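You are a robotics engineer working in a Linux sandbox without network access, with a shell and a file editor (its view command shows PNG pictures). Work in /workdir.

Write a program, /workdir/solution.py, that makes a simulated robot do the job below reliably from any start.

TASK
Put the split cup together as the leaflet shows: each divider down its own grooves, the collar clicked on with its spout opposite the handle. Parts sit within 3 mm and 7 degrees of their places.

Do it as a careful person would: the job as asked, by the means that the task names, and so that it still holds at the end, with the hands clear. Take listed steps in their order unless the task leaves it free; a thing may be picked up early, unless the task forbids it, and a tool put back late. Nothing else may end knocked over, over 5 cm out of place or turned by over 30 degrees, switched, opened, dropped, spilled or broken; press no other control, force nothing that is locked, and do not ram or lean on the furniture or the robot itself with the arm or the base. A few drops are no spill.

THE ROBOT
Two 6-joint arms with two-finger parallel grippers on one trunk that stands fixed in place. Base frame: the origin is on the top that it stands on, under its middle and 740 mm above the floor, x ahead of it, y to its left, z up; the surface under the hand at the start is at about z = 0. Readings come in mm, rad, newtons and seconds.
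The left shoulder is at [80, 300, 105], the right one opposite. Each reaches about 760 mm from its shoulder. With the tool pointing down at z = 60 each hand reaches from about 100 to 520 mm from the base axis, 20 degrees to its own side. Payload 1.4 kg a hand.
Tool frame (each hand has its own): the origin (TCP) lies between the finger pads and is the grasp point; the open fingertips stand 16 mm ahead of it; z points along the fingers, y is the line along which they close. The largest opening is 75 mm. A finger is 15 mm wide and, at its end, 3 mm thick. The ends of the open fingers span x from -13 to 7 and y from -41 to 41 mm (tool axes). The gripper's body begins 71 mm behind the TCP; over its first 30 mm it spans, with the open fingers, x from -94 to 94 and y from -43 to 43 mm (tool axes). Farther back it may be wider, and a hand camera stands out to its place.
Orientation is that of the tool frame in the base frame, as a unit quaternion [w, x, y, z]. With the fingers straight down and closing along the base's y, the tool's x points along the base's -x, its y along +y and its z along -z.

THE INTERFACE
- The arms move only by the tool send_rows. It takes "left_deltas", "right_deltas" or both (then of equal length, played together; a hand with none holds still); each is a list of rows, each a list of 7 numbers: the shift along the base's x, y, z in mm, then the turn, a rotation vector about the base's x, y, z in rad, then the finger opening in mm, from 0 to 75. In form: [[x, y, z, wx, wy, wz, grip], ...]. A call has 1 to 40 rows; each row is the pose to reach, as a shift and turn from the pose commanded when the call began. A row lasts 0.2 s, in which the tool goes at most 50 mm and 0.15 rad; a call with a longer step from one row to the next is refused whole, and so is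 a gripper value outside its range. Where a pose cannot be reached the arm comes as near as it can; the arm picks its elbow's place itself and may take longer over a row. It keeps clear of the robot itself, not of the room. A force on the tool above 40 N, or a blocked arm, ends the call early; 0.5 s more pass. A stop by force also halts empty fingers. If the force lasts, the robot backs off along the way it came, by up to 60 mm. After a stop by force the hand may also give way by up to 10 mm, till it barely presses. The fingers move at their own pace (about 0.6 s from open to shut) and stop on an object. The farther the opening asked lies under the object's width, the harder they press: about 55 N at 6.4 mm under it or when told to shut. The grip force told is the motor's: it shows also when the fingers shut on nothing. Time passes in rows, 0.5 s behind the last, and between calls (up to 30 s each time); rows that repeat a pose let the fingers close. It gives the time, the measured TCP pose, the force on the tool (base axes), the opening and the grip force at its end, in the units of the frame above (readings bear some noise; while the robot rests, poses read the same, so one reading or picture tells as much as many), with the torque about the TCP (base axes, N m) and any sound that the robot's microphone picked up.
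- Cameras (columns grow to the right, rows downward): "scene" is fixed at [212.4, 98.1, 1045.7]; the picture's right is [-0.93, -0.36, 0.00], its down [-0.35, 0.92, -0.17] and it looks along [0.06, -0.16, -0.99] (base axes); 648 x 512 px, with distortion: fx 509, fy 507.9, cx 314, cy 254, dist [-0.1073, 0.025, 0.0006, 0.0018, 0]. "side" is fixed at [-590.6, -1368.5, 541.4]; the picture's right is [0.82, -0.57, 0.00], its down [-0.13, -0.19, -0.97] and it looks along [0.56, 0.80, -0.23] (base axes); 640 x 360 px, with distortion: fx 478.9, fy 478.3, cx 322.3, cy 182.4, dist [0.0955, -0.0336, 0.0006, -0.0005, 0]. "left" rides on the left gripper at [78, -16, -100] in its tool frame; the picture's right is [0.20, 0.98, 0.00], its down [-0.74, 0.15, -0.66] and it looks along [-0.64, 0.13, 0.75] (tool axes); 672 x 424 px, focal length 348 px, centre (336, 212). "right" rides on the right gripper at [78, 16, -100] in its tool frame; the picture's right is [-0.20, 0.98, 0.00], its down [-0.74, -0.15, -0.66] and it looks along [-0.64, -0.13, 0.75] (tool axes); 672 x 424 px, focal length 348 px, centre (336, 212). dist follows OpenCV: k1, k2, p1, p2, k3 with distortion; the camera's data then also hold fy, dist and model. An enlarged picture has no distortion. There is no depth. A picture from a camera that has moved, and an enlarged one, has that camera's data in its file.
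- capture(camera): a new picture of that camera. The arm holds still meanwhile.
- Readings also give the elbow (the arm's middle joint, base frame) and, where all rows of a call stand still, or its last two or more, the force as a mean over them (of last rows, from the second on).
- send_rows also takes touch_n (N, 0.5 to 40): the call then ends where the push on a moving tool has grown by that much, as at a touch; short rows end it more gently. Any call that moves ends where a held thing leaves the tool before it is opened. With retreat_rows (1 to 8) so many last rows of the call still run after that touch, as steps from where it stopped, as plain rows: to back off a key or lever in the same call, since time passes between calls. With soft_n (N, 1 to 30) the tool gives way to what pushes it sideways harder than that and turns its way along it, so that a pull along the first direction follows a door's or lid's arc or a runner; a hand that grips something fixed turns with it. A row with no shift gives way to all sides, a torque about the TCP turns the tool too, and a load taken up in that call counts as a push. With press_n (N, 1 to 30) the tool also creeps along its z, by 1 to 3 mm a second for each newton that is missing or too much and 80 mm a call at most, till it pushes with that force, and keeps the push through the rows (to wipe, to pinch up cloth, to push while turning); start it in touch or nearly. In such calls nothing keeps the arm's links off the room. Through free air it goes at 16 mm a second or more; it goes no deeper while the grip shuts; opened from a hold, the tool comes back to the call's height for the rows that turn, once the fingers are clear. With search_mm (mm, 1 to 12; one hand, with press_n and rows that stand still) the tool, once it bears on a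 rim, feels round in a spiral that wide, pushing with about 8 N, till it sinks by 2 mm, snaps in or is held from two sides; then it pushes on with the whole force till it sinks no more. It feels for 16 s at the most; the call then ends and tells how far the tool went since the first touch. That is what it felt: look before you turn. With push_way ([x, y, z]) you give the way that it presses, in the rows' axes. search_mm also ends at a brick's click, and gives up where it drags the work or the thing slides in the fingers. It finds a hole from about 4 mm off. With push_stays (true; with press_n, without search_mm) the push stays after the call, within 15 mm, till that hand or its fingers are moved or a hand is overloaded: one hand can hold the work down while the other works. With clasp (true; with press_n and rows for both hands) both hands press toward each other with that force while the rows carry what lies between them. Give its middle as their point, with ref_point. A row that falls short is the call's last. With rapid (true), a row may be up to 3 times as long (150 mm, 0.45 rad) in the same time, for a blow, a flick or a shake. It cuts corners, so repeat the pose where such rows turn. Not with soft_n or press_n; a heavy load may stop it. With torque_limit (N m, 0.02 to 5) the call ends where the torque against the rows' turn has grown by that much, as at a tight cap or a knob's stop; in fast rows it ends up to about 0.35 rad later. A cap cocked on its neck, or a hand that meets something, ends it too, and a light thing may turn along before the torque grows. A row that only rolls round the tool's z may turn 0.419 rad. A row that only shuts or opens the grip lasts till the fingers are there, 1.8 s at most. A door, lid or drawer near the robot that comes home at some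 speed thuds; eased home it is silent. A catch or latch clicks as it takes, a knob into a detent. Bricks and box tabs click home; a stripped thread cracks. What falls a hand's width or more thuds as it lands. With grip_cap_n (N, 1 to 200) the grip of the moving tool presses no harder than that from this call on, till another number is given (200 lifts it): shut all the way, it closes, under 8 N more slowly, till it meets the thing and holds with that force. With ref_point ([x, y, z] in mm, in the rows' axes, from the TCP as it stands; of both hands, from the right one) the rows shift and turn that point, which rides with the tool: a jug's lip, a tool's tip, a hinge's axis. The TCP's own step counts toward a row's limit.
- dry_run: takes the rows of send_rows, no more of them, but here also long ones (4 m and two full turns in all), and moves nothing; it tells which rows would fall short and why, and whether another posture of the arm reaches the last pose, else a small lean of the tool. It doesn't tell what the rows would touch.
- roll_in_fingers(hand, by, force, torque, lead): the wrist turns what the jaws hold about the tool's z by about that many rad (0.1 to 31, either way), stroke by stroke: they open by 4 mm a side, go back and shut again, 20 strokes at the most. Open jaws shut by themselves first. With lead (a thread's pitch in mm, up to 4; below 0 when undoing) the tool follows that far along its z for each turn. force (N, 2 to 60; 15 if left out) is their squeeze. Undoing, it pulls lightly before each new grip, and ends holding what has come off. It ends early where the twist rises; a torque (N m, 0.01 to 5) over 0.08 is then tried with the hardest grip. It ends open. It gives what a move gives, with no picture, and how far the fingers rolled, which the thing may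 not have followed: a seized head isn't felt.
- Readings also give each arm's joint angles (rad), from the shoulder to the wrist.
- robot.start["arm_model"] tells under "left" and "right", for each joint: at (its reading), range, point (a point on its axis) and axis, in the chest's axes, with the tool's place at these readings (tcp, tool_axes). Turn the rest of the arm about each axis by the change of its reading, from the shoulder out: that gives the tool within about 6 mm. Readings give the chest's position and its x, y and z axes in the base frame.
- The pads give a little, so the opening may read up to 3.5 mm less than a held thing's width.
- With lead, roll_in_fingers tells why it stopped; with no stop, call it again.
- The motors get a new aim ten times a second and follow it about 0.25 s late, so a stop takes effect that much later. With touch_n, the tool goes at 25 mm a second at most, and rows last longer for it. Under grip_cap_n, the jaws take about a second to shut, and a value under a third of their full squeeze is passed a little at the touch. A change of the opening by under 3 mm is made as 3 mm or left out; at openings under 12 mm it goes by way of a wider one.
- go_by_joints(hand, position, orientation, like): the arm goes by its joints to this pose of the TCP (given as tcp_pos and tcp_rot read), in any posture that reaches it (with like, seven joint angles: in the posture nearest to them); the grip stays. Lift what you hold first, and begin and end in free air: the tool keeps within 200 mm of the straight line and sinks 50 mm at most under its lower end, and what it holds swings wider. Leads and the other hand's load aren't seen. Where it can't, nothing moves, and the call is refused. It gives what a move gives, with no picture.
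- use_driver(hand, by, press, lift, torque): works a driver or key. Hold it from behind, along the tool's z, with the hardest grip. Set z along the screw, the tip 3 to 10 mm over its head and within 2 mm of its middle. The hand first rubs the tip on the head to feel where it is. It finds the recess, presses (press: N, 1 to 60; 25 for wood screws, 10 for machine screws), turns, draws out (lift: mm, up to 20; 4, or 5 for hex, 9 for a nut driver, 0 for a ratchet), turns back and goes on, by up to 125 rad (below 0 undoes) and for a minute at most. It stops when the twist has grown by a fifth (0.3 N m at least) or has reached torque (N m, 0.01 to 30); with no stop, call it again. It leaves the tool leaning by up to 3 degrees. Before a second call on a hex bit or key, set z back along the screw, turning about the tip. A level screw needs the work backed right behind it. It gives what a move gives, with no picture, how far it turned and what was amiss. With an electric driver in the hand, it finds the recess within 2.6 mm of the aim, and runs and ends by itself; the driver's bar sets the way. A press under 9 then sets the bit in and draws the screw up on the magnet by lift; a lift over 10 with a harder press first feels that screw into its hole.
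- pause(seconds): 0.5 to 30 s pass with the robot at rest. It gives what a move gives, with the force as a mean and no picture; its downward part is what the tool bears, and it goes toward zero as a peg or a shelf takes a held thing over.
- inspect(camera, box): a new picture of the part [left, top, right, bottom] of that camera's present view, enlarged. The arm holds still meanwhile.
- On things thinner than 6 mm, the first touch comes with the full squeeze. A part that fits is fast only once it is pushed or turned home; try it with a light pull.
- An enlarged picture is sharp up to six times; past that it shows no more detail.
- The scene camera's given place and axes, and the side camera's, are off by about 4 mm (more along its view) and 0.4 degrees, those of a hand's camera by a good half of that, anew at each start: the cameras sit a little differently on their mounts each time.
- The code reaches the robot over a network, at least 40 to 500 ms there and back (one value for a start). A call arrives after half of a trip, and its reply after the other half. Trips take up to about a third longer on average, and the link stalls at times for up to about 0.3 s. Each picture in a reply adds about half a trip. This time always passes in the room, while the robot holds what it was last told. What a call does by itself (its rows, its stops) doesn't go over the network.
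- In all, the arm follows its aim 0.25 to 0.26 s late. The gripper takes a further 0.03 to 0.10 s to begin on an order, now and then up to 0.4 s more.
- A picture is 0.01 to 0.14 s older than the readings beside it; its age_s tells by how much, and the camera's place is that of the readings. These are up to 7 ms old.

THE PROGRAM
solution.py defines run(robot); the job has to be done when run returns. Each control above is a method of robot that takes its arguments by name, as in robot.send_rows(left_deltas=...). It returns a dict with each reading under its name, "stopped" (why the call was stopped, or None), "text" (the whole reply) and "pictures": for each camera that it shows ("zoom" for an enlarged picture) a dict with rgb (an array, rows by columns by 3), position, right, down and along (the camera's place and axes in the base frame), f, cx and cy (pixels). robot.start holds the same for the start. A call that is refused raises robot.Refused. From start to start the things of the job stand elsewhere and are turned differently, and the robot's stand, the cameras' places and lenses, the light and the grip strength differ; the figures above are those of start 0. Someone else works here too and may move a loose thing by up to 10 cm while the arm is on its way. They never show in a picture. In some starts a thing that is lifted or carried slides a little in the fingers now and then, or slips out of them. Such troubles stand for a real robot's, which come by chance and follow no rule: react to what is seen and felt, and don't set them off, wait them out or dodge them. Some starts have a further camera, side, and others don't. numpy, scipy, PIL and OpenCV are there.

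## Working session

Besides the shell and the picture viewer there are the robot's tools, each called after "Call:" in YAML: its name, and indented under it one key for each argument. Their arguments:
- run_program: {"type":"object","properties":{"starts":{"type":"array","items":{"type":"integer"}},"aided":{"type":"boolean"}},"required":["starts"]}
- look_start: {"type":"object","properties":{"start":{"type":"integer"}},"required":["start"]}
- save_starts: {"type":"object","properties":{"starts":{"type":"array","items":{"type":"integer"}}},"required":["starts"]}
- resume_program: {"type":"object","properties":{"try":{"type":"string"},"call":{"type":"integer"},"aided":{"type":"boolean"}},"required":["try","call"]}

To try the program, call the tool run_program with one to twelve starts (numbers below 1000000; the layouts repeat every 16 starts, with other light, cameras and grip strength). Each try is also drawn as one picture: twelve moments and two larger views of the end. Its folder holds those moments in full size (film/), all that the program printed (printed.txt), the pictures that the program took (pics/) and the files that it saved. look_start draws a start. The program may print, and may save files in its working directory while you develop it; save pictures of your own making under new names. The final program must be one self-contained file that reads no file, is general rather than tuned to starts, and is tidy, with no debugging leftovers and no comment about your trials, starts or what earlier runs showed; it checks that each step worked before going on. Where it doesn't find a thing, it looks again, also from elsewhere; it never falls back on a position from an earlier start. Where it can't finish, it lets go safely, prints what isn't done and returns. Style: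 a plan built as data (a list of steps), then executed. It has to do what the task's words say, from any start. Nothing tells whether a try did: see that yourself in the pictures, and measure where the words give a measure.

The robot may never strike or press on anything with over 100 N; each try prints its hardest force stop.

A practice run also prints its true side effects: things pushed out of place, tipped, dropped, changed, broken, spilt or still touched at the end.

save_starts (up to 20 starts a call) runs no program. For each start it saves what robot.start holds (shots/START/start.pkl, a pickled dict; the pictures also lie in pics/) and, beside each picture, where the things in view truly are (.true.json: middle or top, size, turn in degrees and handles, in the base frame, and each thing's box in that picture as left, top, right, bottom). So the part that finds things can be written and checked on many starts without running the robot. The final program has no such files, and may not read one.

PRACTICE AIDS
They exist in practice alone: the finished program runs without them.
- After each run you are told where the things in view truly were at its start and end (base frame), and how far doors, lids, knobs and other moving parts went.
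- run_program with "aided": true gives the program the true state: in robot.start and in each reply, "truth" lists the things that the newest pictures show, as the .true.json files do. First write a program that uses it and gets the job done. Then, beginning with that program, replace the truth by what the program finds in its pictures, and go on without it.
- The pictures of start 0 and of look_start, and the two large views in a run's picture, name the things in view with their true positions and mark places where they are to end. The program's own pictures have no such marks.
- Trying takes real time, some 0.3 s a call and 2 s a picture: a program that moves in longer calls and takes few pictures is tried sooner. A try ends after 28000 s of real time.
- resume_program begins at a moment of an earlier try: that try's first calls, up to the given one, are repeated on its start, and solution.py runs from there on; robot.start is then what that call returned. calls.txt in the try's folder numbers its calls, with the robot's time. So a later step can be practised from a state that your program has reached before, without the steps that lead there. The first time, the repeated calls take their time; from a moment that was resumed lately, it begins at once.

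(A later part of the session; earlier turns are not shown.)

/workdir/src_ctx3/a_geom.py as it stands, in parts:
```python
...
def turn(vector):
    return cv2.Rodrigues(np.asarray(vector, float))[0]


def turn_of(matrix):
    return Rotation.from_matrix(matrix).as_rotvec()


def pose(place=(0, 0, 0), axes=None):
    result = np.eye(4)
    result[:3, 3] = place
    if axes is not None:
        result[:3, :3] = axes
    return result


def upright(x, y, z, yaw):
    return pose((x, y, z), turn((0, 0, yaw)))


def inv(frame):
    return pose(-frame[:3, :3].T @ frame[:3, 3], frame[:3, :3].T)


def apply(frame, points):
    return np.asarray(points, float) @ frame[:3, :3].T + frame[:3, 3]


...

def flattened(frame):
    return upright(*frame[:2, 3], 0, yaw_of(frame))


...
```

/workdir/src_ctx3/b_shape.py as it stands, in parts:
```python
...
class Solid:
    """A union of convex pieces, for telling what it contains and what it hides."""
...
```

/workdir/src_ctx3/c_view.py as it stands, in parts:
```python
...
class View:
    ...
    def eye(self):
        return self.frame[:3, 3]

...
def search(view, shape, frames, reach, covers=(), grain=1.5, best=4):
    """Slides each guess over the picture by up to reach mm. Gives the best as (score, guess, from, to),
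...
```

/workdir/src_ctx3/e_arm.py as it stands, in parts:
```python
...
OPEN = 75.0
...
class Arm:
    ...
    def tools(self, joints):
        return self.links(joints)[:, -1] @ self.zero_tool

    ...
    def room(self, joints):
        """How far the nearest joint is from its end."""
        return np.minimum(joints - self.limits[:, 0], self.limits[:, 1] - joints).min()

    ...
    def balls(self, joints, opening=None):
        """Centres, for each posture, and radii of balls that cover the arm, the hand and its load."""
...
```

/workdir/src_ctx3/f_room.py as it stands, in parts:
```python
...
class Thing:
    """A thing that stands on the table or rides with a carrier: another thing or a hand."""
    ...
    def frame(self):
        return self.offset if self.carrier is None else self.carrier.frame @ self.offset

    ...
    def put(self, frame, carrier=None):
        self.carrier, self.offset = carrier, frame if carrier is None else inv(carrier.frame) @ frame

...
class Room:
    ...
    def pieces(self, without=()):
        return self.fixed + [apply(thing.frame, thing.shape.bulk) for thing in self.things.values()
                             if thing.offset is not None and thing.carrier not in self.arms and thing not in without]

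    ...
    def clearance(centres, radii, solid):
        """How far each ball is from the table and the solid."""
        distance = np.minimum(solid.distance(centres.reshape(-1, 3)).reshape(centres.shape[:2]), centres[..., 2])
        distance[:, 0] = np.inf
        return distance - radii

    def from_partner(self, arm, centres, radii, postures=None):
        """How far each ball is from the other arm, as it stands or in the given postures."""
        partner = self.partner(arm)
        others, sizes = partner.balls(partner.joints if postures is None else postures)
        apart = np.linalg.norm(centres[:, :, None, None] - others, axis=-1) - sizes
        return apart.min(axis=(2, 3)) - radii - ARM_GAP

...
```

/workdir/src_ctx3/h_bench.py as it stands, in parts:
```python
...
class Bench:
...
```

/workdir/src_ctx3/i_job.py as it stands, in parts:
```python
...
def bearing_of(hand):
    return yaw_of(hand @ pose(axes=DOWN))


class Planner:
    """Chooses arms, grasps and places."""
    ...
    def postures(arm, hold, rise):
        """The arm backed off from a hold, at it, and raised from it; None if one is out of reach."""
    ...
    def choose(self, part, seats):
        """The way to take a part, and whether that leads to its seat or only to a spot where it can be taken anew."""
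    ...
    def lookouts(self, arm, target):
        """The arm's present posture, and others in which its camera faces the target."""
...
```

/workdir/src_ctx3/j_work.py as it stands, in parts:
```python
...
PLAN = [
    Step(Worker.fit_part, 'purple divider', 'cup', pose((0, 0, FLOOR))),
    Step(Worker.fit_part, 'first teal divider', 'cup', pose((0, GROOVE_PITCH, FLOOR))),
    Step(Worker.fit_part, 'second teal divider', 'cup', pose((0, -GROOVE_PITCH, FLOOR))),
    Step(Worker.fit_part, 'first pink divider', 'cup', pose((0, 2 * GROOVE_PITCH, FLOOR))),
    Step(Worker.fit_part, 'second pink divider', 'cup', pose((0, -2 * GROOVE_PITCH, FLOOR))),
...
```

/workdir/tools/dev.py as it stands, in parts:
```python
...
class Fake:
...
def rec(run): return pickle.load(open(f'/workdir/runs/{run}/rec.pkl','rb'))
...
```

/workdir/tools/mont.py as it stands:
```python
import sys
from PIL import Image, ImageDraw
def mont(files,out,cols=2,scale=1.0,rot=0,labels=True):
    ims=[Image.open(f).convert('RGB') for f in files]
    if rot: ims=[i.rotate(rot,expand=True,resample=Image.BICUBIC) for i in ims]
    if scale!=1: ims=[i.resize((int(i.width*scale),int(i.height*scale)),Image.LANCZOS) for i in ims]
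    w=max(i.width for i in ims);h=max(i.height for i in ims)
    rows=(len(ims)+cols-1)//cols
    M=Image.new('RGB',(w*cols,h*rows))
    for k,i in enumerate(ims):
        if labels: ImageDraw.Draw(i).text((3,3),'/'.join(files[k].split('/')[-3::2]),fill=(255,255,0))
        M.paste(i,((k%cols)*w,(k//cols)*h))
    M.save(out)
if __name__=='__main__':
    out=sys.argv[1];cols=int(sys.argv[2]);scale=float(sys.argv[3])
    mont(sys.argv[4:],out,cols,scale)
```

```bash
cd /workdir; grep -v "^    #\|sees\|dry:" runs/019_start33/printed.txt | cut -c1-230 | head -90
```

```text
#3 find leaflet True last share 0.87 [539.6  65.9   0. ] y-46.7 t[0. 0.]
#4 find collar True last share 0.82 [ 666.2 -362.2    0. ] y95.5 t[-0.  0.]
#5 find rack True last share 0.80 [197.9  23.3   0. ] y-45.4 t[-0. -0.]
#6 find holder True last share 0.89 [ 516.2 -412.8   -0. ] y-135.3 t[-0. -0.]
#7 find handle True last share 0.84 [ 264.4 -415.8   -0. ] y-154.4 t[-0.  0.]
#8 find cup True last share 0.84 [ 353.2 -162.6    0. ] y-45.8 t[-0.  0.]
rack: [('purple di', 42, -1.7), ('first tea', -1, -2.4), ('second te', 84, -1.8), ('first pin', -83, -2.0), ('second pi', -41, -2.0)]
#9 ===== STEP 0 fit_part purple divider
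#9 t=15 CHOOSE purple divider: left lee 11 w 3 pitch 45 bearing 0 final True to [ 353.2 -162.6    5.2] y-45.8 t[-0.  0.]
  #11 travel left -> [195.4  78.3 147.3] off [1.8 0.3 0.3] 
  #18 travel right -> [ 213.1 -227.4  205.8] off [0.8 2.7 0.9] 
  #21 travel left -> [ 350.5 -160.1  220.9] off [ 0.1 -0.3 -0.6] 
  held purple div x1 share 0.81 tool-in-part [ -7.   -0.1 105.8] pitch 45.3 w 2.0 F [-4.4  8.4 -5.7] REL [  2.9   0.8 115.1] y-0.6 t[ 0.2 -0.6] ERR [ 0.6 -0.4 -0.4] yaw 0.4 tilts 0,0
  held purple div x1 share 0.79 tool-in-part [ -6.4   2.9 106.7] pitch 45.4 w 2.0 F [ 4.  -9.1  3.9] REL [-2.4 -3.1 97.7] y-0.1 t[1.  0.3] ERR [ 1.2 -0.3 -0.8] yaw -0.1 tilts 1,0
  held purple div x1 share 0.79 tool-in-part [ -6.    2.9 106.1] pitch 45.4 w 2.0 F [ 2.7 -6.2  2.1] REL [ -0.    0.  100.9] y-0.2 t[0.2 0. ] ERR [ 0.4 -0.5 -0.6] yaw -0.2 tilts 0,0
  held purple div x1 share 0.80 tool-in-part [ -6.    1.6 106.2] pitch 45.5 w 2.0 F [ 4.8 -8.6  3.4] REL [-0.8 -0.3 74.6] y0.1 t[ 0.3 -0.2] ERR [-0.5 -1.4  0.1] yaw 0.1 tilts 0,0
  SEATED purple divider (array([ 0.3,  0. , -0.3]), np.float64(0.7936599312053313)) ERR [ 0.2  0.6 -0.3] yaw 1.0 tilts 0,0
#37 ===== STEP 1 fit_part first teal divider
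#37 t=77 CHOOSE first teal divider: left lee 11 w 3 pitch 45 bearing 0 final True to [ 365.1 -150.8    5.3] y-46.1 t[ 0. -0.]
  #39 travel left -> [165.4  46.1 147.7] off [ 0.3 -0.3 -0.1] 
  #47 travel left -> [ 360.7 -147.2  222.6] off [ 2.1  0.3 -1.7] 
  held first teal x1 share 0.77 tool-in-part [ -7.5   2.4 103.7] pitch 45.0 w 2.0 F [-7.3  8.8 -7.4] REL [  2.1  14.6 118.8] y-0.6 t[-0.3 -0.6] ERR [ 1.5  0.9 -0.7] yaw 0.4 tilts 1,0
  held first teal x1 share 0.75 tool-in-part [ -6.9   2.8 104.8] pitch 45.2 w 2.0 F [ 4.  -4.9  4. ] REL [-2.9 16.8 97.8] y0.3 t[ 1.  -0.3] ERR [ 1.8  0.3 -0.7] yaw 0.3 tilts 1,0
  held first teal x1 share 0.75 tool-in-part [ -6.7   2.6 105. ] pitch 45.2 w 2.0 F [ 3.5 -7.9  5.4] REL [  0.   16.9 100.4] y0.1 t[0.2 0.1] ERR [ 1.7  0.2 -0.1] yaw 0.1 tilts 0,0
  held first teal x1 share 0.72 tool-in-part [ -6.7   1.7 105.8] pitch 45.3 w 2.0 F [ 4.9 -7.9  4.7] REL [ 0.4 17.2 77.1] y-0.0 t[-0.1 -0.1] ERR [-0.2 -0.8 -0.4] yaw -0.0 tilts 0,0
  SEATED first teal divider (array([ 0.9, -0.1, -0.1]), np.float64(0.6973276217636883)) ERR [-0.5  0.3 -0.3] yaw -1.0 tilts 0,0
#64 ===== STEP 2 fit_part second teal divider
#64 t=137 CHOOSE second teal divider: left lee 11 w 3 pitch 45 bearing 0 final True to [ 340.9 -174.5    5.3] y-46.3 t[ 0. -0.]
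  #66 travel left -> [227.8 109.5 152.9] off [-0.6 -1.3 -5.3] 
  #75 travel right -> [ 202.6 -238.1  206.7] off [-1.   1.5  0.1] 
  #78 travel left -> [ 335.6 -169.5  214.6] off [ 2.1 -2.6  4.2] 
  held second tea x1 share 0.69 tool-in-part [ -7.6   1.  105.5] pitch 45.4 w 2.0 F [-4.1  7.7 -5.2] REL [ -2.3 -17.1 108.8] y-0.2 t[ 1.4 -0.7] ERR [ 0.7  1.  -0.8] yaw -0.2 tilts 2,0
  held second tea x1 share 0.71 tool-in-part [ -6.1   4.1 105. ] pitch 45.2 w 2.0 F [ 3.  -5.9  2.8] REL [  0.3 -20.4 100.2] y-0.1 t[0.  0.1] ERR [ 0.8  0.3 -0.3] yaw -0.1 tilts 0,0
  held second tea x1 share 0.70 tool-in-part [ -5.9   3.8 105.6] pitch 45.3 w 2.0 F [  3.6 -10.6   4.8] REL [ -0.3 -17.5  98.9] y0.2 t[0.5 0.1] ERR [ 0.7  0.4 -0.6] yaw 0.2 tilts 0,0
  held second tea x1 share 0.69 tool-in-part [ -6.    3.6 105.3] pitch 45.2 w 2.0 F [ 3.  -5.5  3.1] REL [  0.  -16.1  76.3] y-0.2 t[-0.1 -0.2] ERR [ 0.3 -0.6 -1.2] yaw -0.2 tilts 0,0
  SEATED second teal divider (array([ 0.1, -0. , -0.2]), np.float64(0.7629283752749323)) ERR [-0.2 -0.1 -0.3] yaw 0.0 tilts 0,0
#94 ===== STEP 3 fit_part first pink divider
#94 t=211 CHOOSE first pink divider: left lee 11 w 3 pitch 45 bearing 0 final True to [ 377.5 -139.9    5.3] y-46.7 t[ 0. -0.]
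  #96 travel left -> [104.9 -13.1 149.3] off [ 2.   2.2 -1.7] 
  #104 travel left -> [ 374.7 -136.   222. ] off [ 0.6 -1.  -2.1] 
  held first pink x1 share 0.80 tool-in-part [ -8.9  -1.1 100.1] pitch 45.3 w 2.0 F [-5.6  9.6 -7. ] REL [  4.   35.8 121.8] y0.3 t[-0. -0.] ERR [ 2.9  0.2 -0.7] yaw 0.3 tilts 1,0
  held first pink x1 share 0.72 tool-in-part [ -8.4   1.2 101.3] pitch 45.4 w 2.0 F [ 2.4 -4.8  1.9] REL [-2.1 30.8 98.3] y-0.1 t[0.9 0.1] ERR [ 2.8  0.6 -1.2] yaw 0.9 tilts 1,0
  held first pink x1 share 0.72 tool-in-part [ -8.3   1.  101.5] pitch 45.4 w 2.0 F [ 3.2 -5.4  3. ] REL [-0.7 33.2 98.5] y0.2 t[0.4 0.1] ERR [ 3.2  0.5 -1. ] yaw 0.2 tilts 1,0
  held first pink x1 share 0.67 tool-in-part [ -8.3   0.9 102.1] pitch 45.5 w 2.0 F [ 5.1 -8.5  3.4] REL [-0.3 36.2 75.8] y0.2 t[ 0.4 -0.2] ERR [ 2.5  1.  -1.7] yaw 0.2 tilts 1,0
  SEATED first pink divider (array([ 1.1, -0.5, -0.6]), np.float64(0.7079516128908733)) ERR [-0.8 -0.6 -0.3] yaw 0.0 tilts 0,0
#120 ===== STEP 4 fit_part second pink divider
#120 t=272 CHOOSE second pink divider: left lee 11 w 3 pitch 45 bearing 0 final True to [ 326.7 -187.4    5.3] y-47.5 t[ 0. -0.]
  #122 travel left -> [136.1  16.3 151.3] off [ 0.7  2.6 -3.7] 
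  #129 travel right -> [ 110.7 -484.5  214.8] off [-1.4  0.8  0.2] 
  #131 travel left -> [ 324.6 -183.5  221.5] off [-0.1 -1.1 -0. ] 
Trying again: the cup is not where it was.
  #135 travel left -> [194.7 434.4 216.4] off [-0.3 -0.3 -1.4] 
#136 find leaflet True last share 0.87 [539.5  66.   -0. ] y-46.7 t[0. 0.]
#137 find collar True last share 0.82 [ 666.2 -362.2    0. ] y95.5 t[-0.  0.]
#138 find handle True last share 0.85 [ 264.5 -415.8   -0. ] y-154.4 t[-0.  0.]
#139 find cup True last share 0.86 [ 351.6 -163.8    0. ] y-47.2 t[0. 0.]
#139 ===== STEP 4 fit_part second pink divider
#139 t=338 CHOOSE second pink divider: left lee 11 w 3 pitch 45 bearing -0 final True to [ 326.7 -186.9    5.2] y-47.2 t[0. 0.]
  #142 travel left -> [ 321.1 -182.8  217.8] off [ 3.4 -1.2  3.5] 
  held second pin x1 share 0.79 tool-in-part [ -8.4  -0.6 106.8] pitch 43.9 w 2.0 F [-4.4  9.6 -6.9] REL [  3.  -37.1 118. ] y1.7 t[1.7 1. ] ERR [ 3.7 -4.4  4.4] yaw 1.7 tilts 2,0
  held second pin x1 share 0.79 tool-in-part [ -9.1  -1.1 106.2] pitch 44.4 w 2.0 F [ 2.5 -6.5  2.4] REL [  1.1 -33.6  96.5] y-2.5 t[-0.2 -1.7] ERR [ 4.9 -4.1 -1. ] yaw -0.5 tilts 2,0
  held second pin x1 share 0.83 tool-in-part [ -9.3  -0.9 107.1] pitch 44.9 w 2.0 F [ 3.1 -9.9  5.3] REL [  0.5 -34.8  99.8] y0.1 t[0.5 0.2] ERR [ 5.3 -3.7 -1.7] yaw 0.1 tilts 0,0
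  held second pin x1 share 0.80 tool-in-part [ -9.2  -0.7 105.9] pitch 39.7 w 2.0 F [ 2.7 -5.7  2.9] REL [ 12.9 -30.8  87. ] y-0.3 t[-6.5 -0.8] ERR [ 7.5 -5.9  0.2] yaw -1.3 tilts 1,0
Trying again: the cup is not where it was.
  #158 travel left -> [195.3 432.7 216.5] off [-0.8  1.5 -1.6] 
#159 find leaflet True last share 0.87 [539.5  66.   -0. ] y-46.7 t[0. 0.]
#160 find collar True last share 0.82 [ 666.2 -362.2    0. ] y95.5 t[-0.  0.]
#161 find handle True last share 0.84 [ 264.5 -415.8   -0. ] y-154.4 t[-0.  0.]
#162 find cup True last share 0.86 [ 351.5 -163.8    0. ] y-47.3 t[0. 0.]
#162 ===== STEP 4 fit_part second pink divider
#162 t=433 CHOOSE second pink divider: the second pink divider cannot be brought to its place
Trying again: the second pink divider cannot be brought to its place.
#163 find leaflet True last share 0.88 [539.5  66.   -0. ] y-46.7 t[0. 0.]
#164 find collar True last share 0.82 [ 666.2 -362.2    0. ] y95.5 t[-0.  0.]
#165 find handle True last share 0.84 [ 264.4 -415.8   -0. ] y-154.4 t[-0.  0.]
#166 find cup True last share 0.86 [ 351.5 -163.8    0. ] y-47.3 t[0. 0.]
#166 ===== STEP 4 fit_part second pink divider
#166 t=443 CHOOSE second pink divider: the second pink divider cannot be brought to its place
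Trying again: the second pink divider cannot be brought to its place.
#167 find leaflet True last share 0.87 [539.5  66.   -0. ] y-46.7 t[0. 0.]
#168 find collar True last share 0.82 [ 666.2 -362.2    0. ] y95.5 t[-0.  0.]
#169 find handle True last share 0.84 [ 264.4 -415.8   -0. ] y-154.4 t[-0.  0.]
#170 find cup True last share 0.86 [ 351.5 -163.8    0. ] y-47.3 t[0. 0.]
#170 ===== STEP 4 fit_part second pink divider
#170 t=454 CHOOSE second pink divider: the second pink divider cannot be brought to its place
Traceback (most recent call last):
  File "solution.py", line 1680, in run
    try: _run(robot)
         ~~~~^^^^^^^
  File "solution.py", line 1548, in run
```

```bash
cd /workdir; cat > tools/summ.py <<'E'
import sys,re,numpy as np
def nums(s): return np.array([float(x) for x in re.findall(r'-?\d+\.?\d*(?:e-?\d+)?',s)])
for d in sys.argv[1:]:
    print('=====',d)
    g=0;worst=0;minshare=1;inpress=False;dry=0
    for l in open(d+'/printed.txt'):
        l=l.rstrip()
        if 'STEP' in l or l.startswith('END'):
            if g: print(f'     gauges {g} worstERR {worst:.1f} minshare {minshare:.2f}'+(f' dry {dry}' if dry else ''))
            g=0;worst=0;minshare=1;dry=0
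            if l.startswith('END'): print(l)
        elif l.startswith('  held'):
            g+=1;minshare=min(minshare,float(re.search(r'share (\S+)',l)[1]))
            m=re.search(r'ERR \[(.*?)\]',l)
            if m: worst=max(worst,np.abs(nums(m[1])).max())
        elif 'dry:' in l: dry+=1
        elif 'CHOOSE' in l:
            if 'divider' not in l or 'final True' not in l: print(l[:130])
        elif 'SEATED' in l: print(l.replace('np.float64','').replace('array','')[:120])
        elif l.startswith('  press') : print(l)
        elif l.startswith('      ') and ('F[' in l or l.strip() in('left','right','True','False')): print('   ',l.strip(),end=';')
        elif any(k in l for k in('Trying','!!','Trouble','Error','Not done','no clear','False last')) and 'raise' not in l: print(l[:200])
        elif 'sees' in l:
            s=float(re.search(r'share (\S+)',l)[1]);v=nums(l.split('off' if 'off' in l else 'moved')[1])
            if s<0.6 or np.linalg.norm(v[:3])>14 or 'moved' in l and np.linalg.norm(v[:3])>3: print(l[:120])
E
python3 tools/summ.py runs/019_start34 runs/019_start36 runs/019_start35
```

```text
===== runs/019_start34
  SEATED purple divider (([-0.5, -0.1, -1. ]), (0.8515895390049224)) ERR [ 0.9  0.5 -0.3] yaw -0.0 tilts 0,0
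     gauges 4 worstERR 1.5 minshare 0.82
  SEATED first teal divider (([ 0.3,  0.1, -0.4]), (0.7773865138284101)) ERR [ 0.9 -0.7 -0.3] yaw -0.0 tilts 0,0
     gauges 4 worstERR 2.3 minshare 0.69
  SEATED second teal divider (([ 0.4, -0.1,  0. ]), (0.8197756375740973)) ERR [-0.1 -0.4 -0.3] yaw -0.0 tilts 0,0
     gauges 4 worstERR 1.6 minshare 0.77
  SEATED first pink divider (([ 0.9,  0.2, -0.1]), (0.7889845301580936)) ERR [ 0.  -0.4 -0.3] yaw -1.0 tilts 0,0
     gauges 4 worstERR 2.2 minshare 0.79
  SEATED second pink divider (([ 0.7, -0.2,  0.2]), (0.8393099359419914)) ERR [-0.1 -0.9 -0.3] yaw -0.0 tilts 0,0
     gauges 3 worstERR 1.1 minshare 0.85
#140 t=309 CHOOSE handle: right lee 4 w 18 pitch 15 bearing 0 final False to [252.7  70.3   0. ] y-20.0 t[0. 0.]
#157 t=346 CHOOSE handle: left lee 11 w 18 pitch 15 bearing 0 final True to [331.   27.7  18.1] y-89.6 t[-0. -0.]
  #180 right sees cup share 0.44 thing moved [0. 0. 0.] [-0. -0. -0.]
Trying again: the cup is not where it was.
     gauges 2 worstERR 2.1 minshare 0.69
#193 t=469 CHOOSE handle: left lee 11 w 18 pitch 15 bearing -1 final False to [209.9 -40.1   0. ] y30.0 t[0. 0.]
#199 t=496 CHOOSE handle: right lee 11 w 18 pitch 15 bearing 0 final True to [ 330.9 -138.6   18.8] y89.7 t[-0.  0.]
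  #209 travel left -> [194.  433.2 216. ] off [ -38.1 -468.7   -1. ] there is no clear way for the left arm
Trying again: there is no clear way for the left arm.
#214 t=541 CHOOSE handle: right lee 11 w 18 pitch 15 bearing 0 final False to [252.7  70.3   0. ] y-20.0 t[0. 0.]
   #219 !! stopped in row 11 (right hand): the force on the tool changed by as much as was asked; the commanded pose now lies on the row's line, as far along as the tool got
#221 t=569 CHOOSE handle: left lee 11 w 18 pitch 15 bearing 0 final True to [331.   27.   18.8] y-89.5 t[-0.  0.]
  SEATED handle (([-0.2,  1. ,  0.7]), (0.7296256337805495)) ERR [ 1.   0.2 -0.9] yaw 0.0 tilts 1,0
     gauges 9 worstERR 0.9 minshare 0.71
#269 t=684 CHOOSE collar: right lee 11 w 46 pitch 0 bearing 0 final False to [ 138.  -143.1    0. ] y-50.0 t[0. 0.]
#282 t=712 CHOOSE collar: left lee 11 w 46 pitch 36 bearing 0 final True to [332.7 -55.6  86.2] y-90.8 t[-0. -0.]
  #287 left sees collar share 0.80 hand off [-12.4   4.5  -6.5] [1.6 0.1 2.2]
  #295 travel right -> [ 108.6 -483.4  215.1] off [104.8 337.9 -28.8] there is no clear way for the right arm
Trying again: there is no clear way for the right arm.
#300 t=762 CHOOSE collar: left lee 11 w 46 pitch 36 bearing 0 final True to [332.2 -55.3  86.2] y-90.3 t[-0.  0.]
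  SEATED collar (([ 0.1, -0. ,  0.7]), (0.792978561813391)) ERR [-0.  -1.  -0.3] yaw -0.0 tilts 0,0
     gauges 4 worstERR 1.6 minshare 0.80
  press
    right;    False;    [-1.1  0.4 -1.8] F[-0.5 -1.6  8.5];    [-0.8 -0.1 -4. ] F[ 0.5  0.7 17.7];    [-0.8 -0.4 -4.5] F[-1.4 -1.4 20.4];    [-2.  -1.6 -7.8] F[ 0.2 -1.4 24.4];    [ -2.1  -1.9 -10. ] F[ 0.3 -0.1 25.9];    [-0.2 -0.6 -0.1] F[0.4 0.  1. ];   #348 !! heard: snap
  press
    left;    True;    [-0.1  0.7 -2.6] F[-0.6  1.8 10.8];    [-0.6  1.3 -5.2] F[ 0.   0.8 19. ];    [-0.2  0.3 -1.1] F[ 0.4  0.1 -0.5];#350 t=898 CHOOSE comb: right lee 11 w 5 pitch 12 bearing 90 final True to [ 332.4 -117.8   99. ] y-90.1 t[-0.  0.]
  SEATED comb (([-0.3,  0.6,  0.2]), (0.6717670603649951)) ERR [ 0.1  0.5 -0. ] yaw -1.0 tilts 0,0
     gauges 4 worstERR 1.2 minshare 0.69
END calls 392 t=988
===== runs/019_start36
  #12 left sees rack share 0.84 hand off [-13.7  10.5  -2.1] [ 3.8 -0.8 -0.3]
  #21 right sees cup share 0.63 hand off [-12.3   7.1   0.1] [-0.3 -1.3 -2.8]
  SEATED purple divider (([ 1.1,  0.6, -0.5]), (0.8354661486839293)) ERR [ 0.  -1.5 -0.3] yaw 0.0 tilts 0,0
     gauges 4 worstERR 1.5 minshare 0.78
  SEATED first teal divider (([ 0.1, -0. , -0.5]), (0.7365032162222285)) ERR [ 1.1 -0.4 -0.3] yaw -0.0 tilts 0,0
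     gauges 3 worstERR 0.9 minshare 0.66
  SEATED second teal divider (([ 0.3, -0. ,  0.1]), (0.8012313921738002)) ERR [ 0.1 -0.8 -0.3] yaw -1.0 tilts 0,0
     gauges 4 worstERR 1.2 minshare 0.72
  SEATED first pink divider (([ 0.2,  0.1, -0.2]), (0.7015665783971063)) ERR [ 0.2  1.4 -0.3] yaw -0.0 tilts 0,0
     gauges 4 worstERR 2.3 minshare 0.77
  SEATED second pink divider (([0.8, 0.6, 0.3]), (0.7987240099814082)) ERR [ 0.5 -0.2 -0.3] yaw -0.0 tilts 0,0
     gauges 4 worstERR 1.3 minshare 0.80
#142 t=320 CHOOSE handle: right lee 8 w 18 pitch 0 bearing 0 final False to [252.9  70.2   0. ] y-50.0 t[0. 0.]
#157 t=360 CHOOSE handle: left lee 11 w 18 pitch 15 bearing 0 final True to [326.6  29.   18.4] y-88.6 t[-0.  0.]
  #178 right sees cup share 0.50 thing moved [-2.3 -0.1 -0. ] [ 0.  -0.   2.7]
  #185 right sees cup share 0.43 thing moved [0. 0. 0.] [-0. -0. -0.]
Trying again: the cup is not where it was.
     gauges 3 worstERR 4.8 minshare 0.69
#198 t=487 CHOOSE handle: left lee 11 w 18 pitch 15 bearing 2 final True to [325.8  30.6  18.8] y-88.8 t[0. 0.]
  SEATED handle (([-0.8,  0.7, -0.1]), (0.7492536979901929)) ERR [ 0.2  0.2 -1. ] yaw -0.0 tilts 1,0
     gauges 5 worstERR 1.3 minshare 0.69
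#222 t=554 CHOOSE collar: right lee 11 w 46 pitch 12 bearing 180 final True to [327.5 -52.5  86.2] y-89.4 t[0. 0.]
  SEATED collar (([0.2, 0.1, 0.5]), (0.8169307296478528)) ERR [ 0.2 -0.  -0.3] yaw -0.0 tilts 0,0
     gauges 3 worstERR 0.4 minshare 0.75
  press
    right;    False;    [-0.5 -0.2 -1.6] F[-1.3 -0.2 10.2];    [-0.8 -0.4 -3.1] F[ 0.3  1.5 19.8];    [-0.8 -0.6 -3.7] F[-1.   0.5 21.4];    [-1.8 -1.7 -6.1] F[-0.6  0.9 24.2];    [-2.2 -1.5 -8.8] F[-2.3  1.3 22.9];    [ 0.   0.1 -0.4] F[-1.8 -1.3  0.4];   #282 !! heard: snap
  press
    left;    True;    [ 0.   0.1 -1.9] F[-1.1  1.3 10. ];    [-0.2  0.3 -4.4] F[-0.2  2.1 18.5];    [-1.   1.7 -6.8] F[-1.2  1.1 22.5];    [-0.7 -0.2 -1.2] F[-0.4  1.1 -0.2];#284 t=687 CHOOSE comb: right lee 11 w 5 pitch 12 bearing 90 final True to [ 328.2 -114.6   98.9] y-89.3 t[0. 0.]
  SEATED comb (([0.2, 0.1, 0.1]), (0.6731850651945627)) ERR [-0.5  0.5 -0. ] yaw -1.0 tilts 0,0
     gauges 3 worstERR 0.8 minshare 0.60
END calls 323 t=762
===== runs/019_start35
  #21 right sees cup share 0.66 hand off [ -2.7 -14.9  -6.8] [-4.   2.3  3.3]
  SEATED purple divider (([ 0.5,  0.4, -0.6]), (0.849597471351696)) ERR [-0.   0.5 -0.3] yaw -0.0 tilts 0,0
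     gauges 3 worstERR 1.4 minshare 0.80
  SEATED first teal divider (([ 0.4,  0.1, -0.7]), (0.7945130563277354)) ERR [ 1.   0.4 -0.3] yaw -0.0 tilts 0,0
     gauges 4 worstERR 2.5 minshare 0.73
  SEATED second teal divider (([ 0.8,  0.6, -0.3]), (0.8086647181691772)) ERR [-0.   0.6 -0.3] yaw -0.0 tilts 0,0
     gauges 4 worstERR 1.2 minshare 0.79
  SEATED first pink divider (([ 0.5,  0.3, -0.6]), (0.8237372083370933)) ERR [ 1.   0.6 -0.3] yaw -0.0 tilts 0,0
     gauges 4 worstERR 2.1 minshare 0.80
  SEATED second pink divider (([ 0.7,  0.5, -0.1]), (0.7972255645683988)) ERR [-0.3  0.3 -0.4] yaw -0.0 tilts 0,0
     gauges 5 worstERR 1.4 minshare 0.83
#146 t=335 CHOOSE handle: right lee 11 w 18 pitch 0 bearing 180 final False to [210.1  40.2   0. ] y-60.0 t[0. 0.]
  #149 right sees handle share 0.62 hand off [ 3.3  9.7 10.9] [-0.4 -5.   0.5]
  #167 travel right -> [ 463.7 -170.7   86.5] off [-274.4  249.     1.6] there is no clear way for the right arm
Trying again: there is no clear way for the right arm.
#172 t=385 CHOOSE handle: right lee 11 w 18 pitch 0 bearing -180 final False to [210.1  40.2   0. ] y-60.0 t[0. 0.]
  #182 travel right -> [ 109.  -483.3  215.1] off [  97.9  570.1 -137.3] there is no clear way for the right arm
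Trying again: there is no clear way for the right arm.
#185 t=407 CHOOSE handle: right lee 11 w 18 pitch 0 bearing -180 final False to [210.1  40.2   0. ] y-60.0 t[0. 0.]
  #195 travel right -> [ 109.  -483.3  215.1] off [  97.9  570.1 -137.3] there is no clear way for the right arm
Trying again: there is no clear way for the right arm.
#198 t=430 CHOOSE handle: right lee 11 w 18 pitch 0 bearing -180 final False to [210.1  40.2   0. ] y-60.0 t[0. 0.]
  #208 travel right -> [ 109.  -483.3  215.1] off [  97.9  570.1 -137.3] there is no clear way for the right arm
Trying again: there is no clear way for the right arm.
#211 t=452 CHOOSE handle: right lee 11 w 18 pitch 0 bearing -180 final False to [210.1  40.2   0. ] y-60.0 t[0. 0.]
  #221 travel right -> [ 109.  -483.3  215.1] off [  97.9  570.1 -137.3] there is no clear way for the right arm
<run_path>.Trouble: there is no clear way for the right arm
END calls 221 t=465
```

```bash
cd /workdir; sed -n '/STEP 5/,/STEP 6/p' runs/019_start36/printed.txt | cut -c1-220 | sed -n 8,40p; python3 tools/mont.py v/m.png 2 0.9 runs/019_start36/o178.jpg runs/019_start36/o185.jpg runs/019_start34/o180.jpg runs/019_start34/o174.jpg; ls runs/019_start34/o1[678]*
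```

```text
  #159 travel right -> [ 110.  -481.4  215.6] off [-0.7 -2.1 -0.6] 
  #161 travel left -> [231.2  96.9 103.9] off [-0.4  0.2 -0.8] 
  #162 left sees handle share 0.73 hand off [3.5 3.2 0.2] [-1.4 -0.7  0.7]
  #168 travel right -> [203.9 -61.9 193.2] off [-1.4 -0.4  0.3] 
  #169 right sees cup share 0.76 hand off [ 1.6 -0.6 -3.6] [-0.1  0.5 -0.5]
  #171 travel left -> [324.8  47.6 172.8] off [0.8 0.1 0.3] 
  #172 right sees cup share 0.78 thing moved [1.7 0.2 0.1] [ 0.   0.  -0.1]
  held handle x1 share 0.72 tool-in-part [-25.2  -3.3  56.4] pitch 14.8 w 18.0 F [-3.5  2.  -2.1] REL [-72.7  -1.8 117.1] y-2.2 t[0.1 1.1] ERR [ 1.2  1.7 -1.2] yaw -1.1 tilts 1,0
    #174 at 80: aside 0.4 above 1.8 [1.4 0.5]
  #175 right sees cup share 0.60 thing moved [-0.5 -1.   0. ] [-0.  -0.   0.1]
  held handle x1 share 0.69 tool-in-part [-26.1  -1.2  56.9] pitch 15.0 w 18.0 F [ 2.9 -3.6  1.7] REL [-70.1  -0.7 100.6] y-0.5 t[ 0.2 -0. ] ERR [ 1.5  2.2 -1.7] yaw -1.4 tilts 1,0
    #176 at 80: aside 6.7 above 1.5 [-3.4 -0.7]
    #177 at 80: aside 0.9 above 1.2 [3.  0.7]
  #178 right sees cup share 0.50 thing moved [-2.3 -0.1 -0. ] [ 0.  -0.   2.7]
  held handle x1 share 0.71 tool-in-part [-25.6  -1.5  57.2] pitch 14.8 w 18.0 F [ 1.1 -1.1 -0.1] REL [-52.3   5.3 102.1] y-3.2 t[-0.1  0.4] ERR [ 4.8  3.9 -2.3] yaw -3.7 tilts 0,0
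    #179 at 80: aside 15.4 above 2.4 [-7.1  5.2]
    #180 at 80: aside 1.6 above 7.3 [5.  0.6]
    #181 at 80: aside 2.2 above 7.3 [ 4.3 -0. ]
    #182 at 80: aside 1.3 above 7.5 [ 5.3 -0.1]
    #183 at 80: aside 2.0 above 7.3 [4.6 0.4]
    #184 at 80: aside 1.2 above 6.9 [5.4 0.2]
  #185 right sees cup share 0.43 thing moved [0. 0. 0.] [-0. -0. -0.]
    #185 at 100: aside 1.2 above -13.1 [5.4 0.2]
Trying again: the cup is not where it was.
  #188 travel left -> [193.  434.3 216. ] off [ 1.4  0.  -1. ] 
  #190 travel right -> [ 109.1 -483.8  215.4] off [ 0.1  0.3 -0.4] 
#191 find leaflet True last share 0.90 [583.6  41.3  -0. ] y-91.8 t[-0. -0.]
#192 find collar True last share 0.78 [ 457.3 -357.5   -0. ] y177.4 t[ 0. -0.]
#198 find cup True last share 0.35 [327.5 -52.2  -0. ] y-88.8 t[0. 0.]
#198 ===== STEP 5 fit_part handle
#198 t=487 CHOOSE handle: left lee 11 w 18 pitch 15 bearing 2 final True to [325.8  30.6  18.8] y-88.8 t[0. 0.]
  #200 travel right -> [200.9 -58.1 193.4] off [ 0.8 -0.9  0.1] 
  #201 right sees cup share 0.73 hand off [-4.5  1.1  0.2] [ 0.1 -0.2 -0.4]
runs/019_start34/o162.jpg
runs/019_start34/o164.jpg
runs/019_start34/o171.jpg
runs/019_start34/o174.jpg
runs/019_start34/o175.jpg
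runs/019_start34/o177.jpg
runs/019_start34/o178.jpg
runs/019_start34/o180.jpg
```

View /workdir/v/m.png

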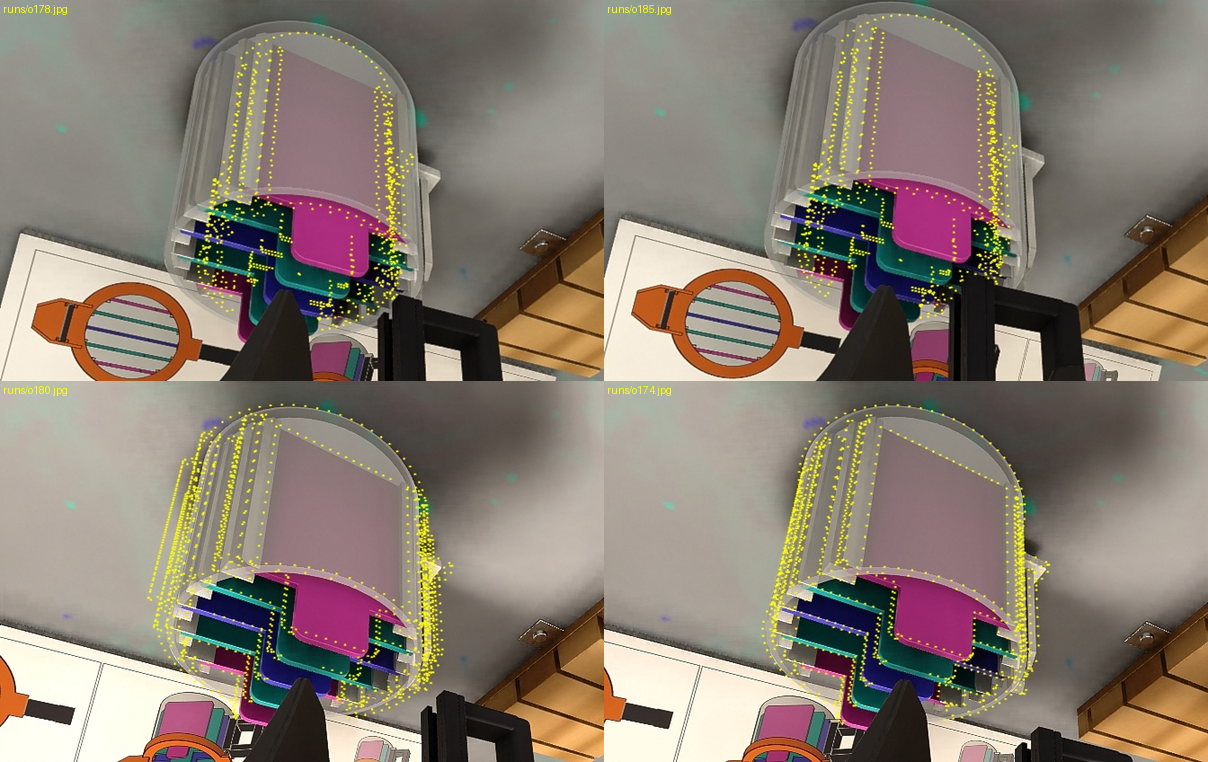

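```bash
cd /workdir; python3 - <<'E'
exec(open('tools/dev.py').read())
for run in ('019_start36','019_start33'):
    R=[r for r in rec(run) if r['kind']=='bearings' and r['thing']=='cup']
    print(run,[(r['call'],float('%.0e'%np.abs(r['frame'][:3,:3]@r['frame'][:3,:3].T-np.eye(3)).max())) for r in R][::3])
E
ls runs/019_start33/o1[345]*; python3 tools/mont.py v/m.png 3 0.6 runs/019_start33/o132.jpg runs/019_start33/o143.jpg runs/019_start33/o144.jpg  runs/019_start33/o146.jpg runs/019_start33/o147.jpg runs/019_start33/o153.jpg
```

```text
019_start36 [(21, 1e-15), (30, 3e-14), (47, 7e-13), (56, 2e-11), (74, 5e-10), (83, 1e-08), (101, 4e-07), (110, 1e-05), (127, 0.0003), (136, 0.007), (172, 0.06), (185, 0.4), (207, 1e-14), (216, 3e-13), (237, 3e-12), (243, 8e-12), (253, 7e-11), (276, 7e-11)]
019_start33 [(19, 4e-16), (28, 2e-14), (45, 6e-13), (55, 2e-11), (76, 1e-10), (85, 4e-09), (102, 1e-07), (111, 3e-06), (132, 2e-05), (149, 7e-16)]
runs/019_start33/o132.jpg
runs/019_start33/o143.jpg
runs/019_start33/o144.jpg
runs/019_start33/o146.jpg
runs/019_start33/o147.jpg
runs/019_start33/o149.jpg
runs/019_start33/o150.jpg
runs/019_start33/o152.jpg
runs/019_start33/o153.jpg
runs/019_start33/o155.jpg
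```

View /workdir/v/m.png

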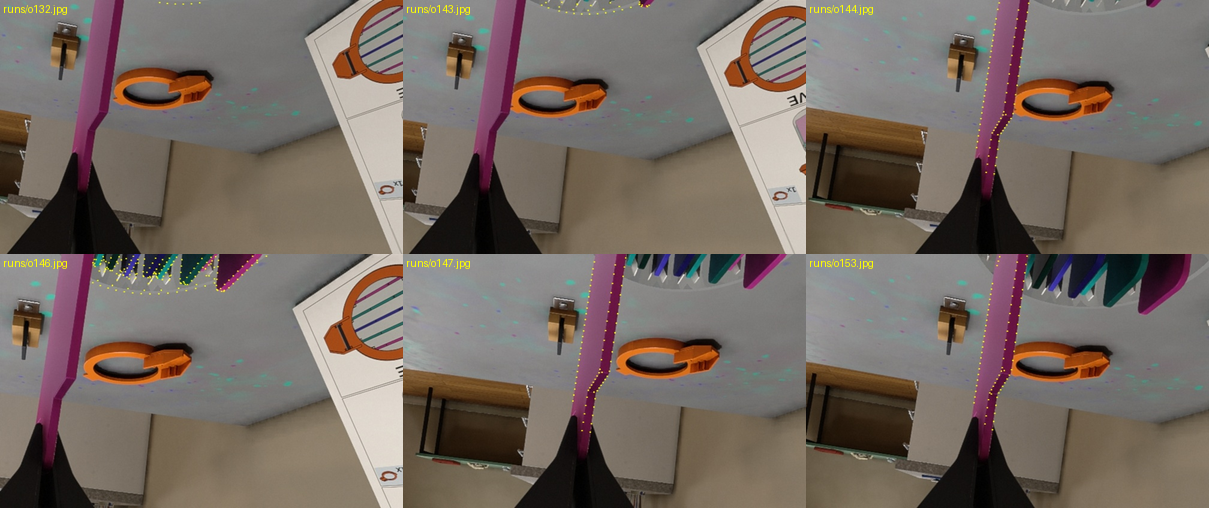

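```bash
cd /workdir
python3 - <<'E'
import re
s=open('src/a_geom.py').read()
s=s.replace('''def flattened(frame):''','''def squared(frame):
    """The pose without the rounding errors that long chains of poses gather."""
    return pose(frame[:3, 3], turn(turn_of(frame[:3, :3])))


def flattened(frame):''')
open('src/a_geom.py','w').write(s)
s=open('src/f_room.py').read()
s=s.replace("self.carrier, self.offset = carrier, frame if carrier is None else inv(carrier.frame) @ frame","self.carrier, self.offset = carrier, squared(frame if carrier is None else inv(carrier.frame) @ frame)")
open('src/f_room.py','w').write(s)
s=open('tools/dev.py').read()
s+='''
def state_bench(path):
    S=pickle.load(open(glob.glob('/workdir/runs/'+path+'*.pkl')[0],'rb'))
    for p in S['start']['pictures'].values(): p['rgb']=np.zeros(p['rgb'],np.uint8)
    f=Fake(0);f.start=S['start'];b=Bench(f)
    for n,(c,o) in S['things'].items():
        b.things[n].offset=None if o is None else squared(o); b.things[n].carrier=None if c is None else b.things[c] if isinstance(c,str) else b.arms[c]
    for arm,d in zip(b.arms,S['arms']): vars(arm).update(d)
    return b
'''
open('tools/dev.py','w').write(s)
E
python3 - <<'E'
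exec(open('/workdir/tools/dev.py').read())
b=state_bench('019_start33/state_4_120');P=Planner(b.room);st=PLAN[4];part=b.things[st.part];base=b.things['cup']
print(b.arms[0].limits.T, b.arms[1].mount[:3,3])
way,_=P.choose(part,[base.frame@st.seat@upright(0,0,0,a) for a in (0,np.pi)])
hold=way.frame@way.grasp.frame;post=P.postures(way.arm,hold,112);arm=b.arms[1]
target=apply(way.frame,part.shape.middle*(1,1,.5)+(0,0,96));solid=Solid(b.room.pieces())
print(target)
for j in P.lookouts(arm,target):
    eye=arm.tools(j)[0]@arm.mount;sight=target-eye[:3,3];ask=abs(np.sin(np.arctan2(sight[1],sight[0])-bearing_of(hold)));balls=arm.balls(j,OPEN)
    print(eye[:3,3].round(),f"b {np.degrees(np.arctan2(sight[1],sight[0])):.0f} d {np.linalg.norm(sight):.0f} ask {ask:.2f} clr {b.room.clearance(*balls,solid).min():.0f} partner {b.room.from_partner(arm,*balls,post).min():.0f}",j)
E
```

```text
[[-2.58 -1.54  0.03 -1.54  0.03 -2.06]
 [ 3.02  2.06  3.05  1.54  3.11  2.06]] [  78.21   16.59 -100.73]
[ 326.7  -187.46  128.34]
[  96. -272.  272.] b 20 d 285 ask 0.92 clr 88 partner 3 [ 0.44 -0.54  1.88  1.43  1.53 -0.07]
```

```bash
cd /workdir; grep -n "dry:" runs/019_start34/printed.txt | cut -c1-200 | sed -n '1,3p;9,14p;19,22p'; grep -h "Trying\|#20[0-9] travel\|#29[0-9] travel\|#30[0-9] travel" runs/019_start34/printed.txt | cut -c1-160
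```

```text
128:   dry: left hand would fall short: row 21, 22 (row 21: the arm would meet the other arm; short by 25.0 mm and 0.07 rad; no clear posture reaches the last pose from here)
Trying again: the cup is not where it was.
  #201 travel left -> [194.  433.2 216. ] off [ 0.2  1.4 -1. ] 
  #203 travel right -> [181.  -56.9 105. ] off [-0.5 -0.3 -1.9] 
  #209 travel left -> [194.  433.2 216. ] off [ -38.1 -468.7   -1. ] there is no clear way for the left arm
Trying again: there is no clear way for the left arm.
  #295 travel right -> [ 108.6 -483.4  215.1] off [104.8 337.9 -28.8] there is no clear way for the right arm
Trying again: there is no clear way for the right arm.
  #298 travel left -> [193.7 434.  212.4] off [0.6 0.5 2.7] 
  #302 travel right -> [ 205.4 -153.6  187.4] off [ 2.3 -2.3 -0.7] 
  #306 travel left -> [ 333.1 -115.6  157.9] off [-1.4  0.4 -6. ] 
```

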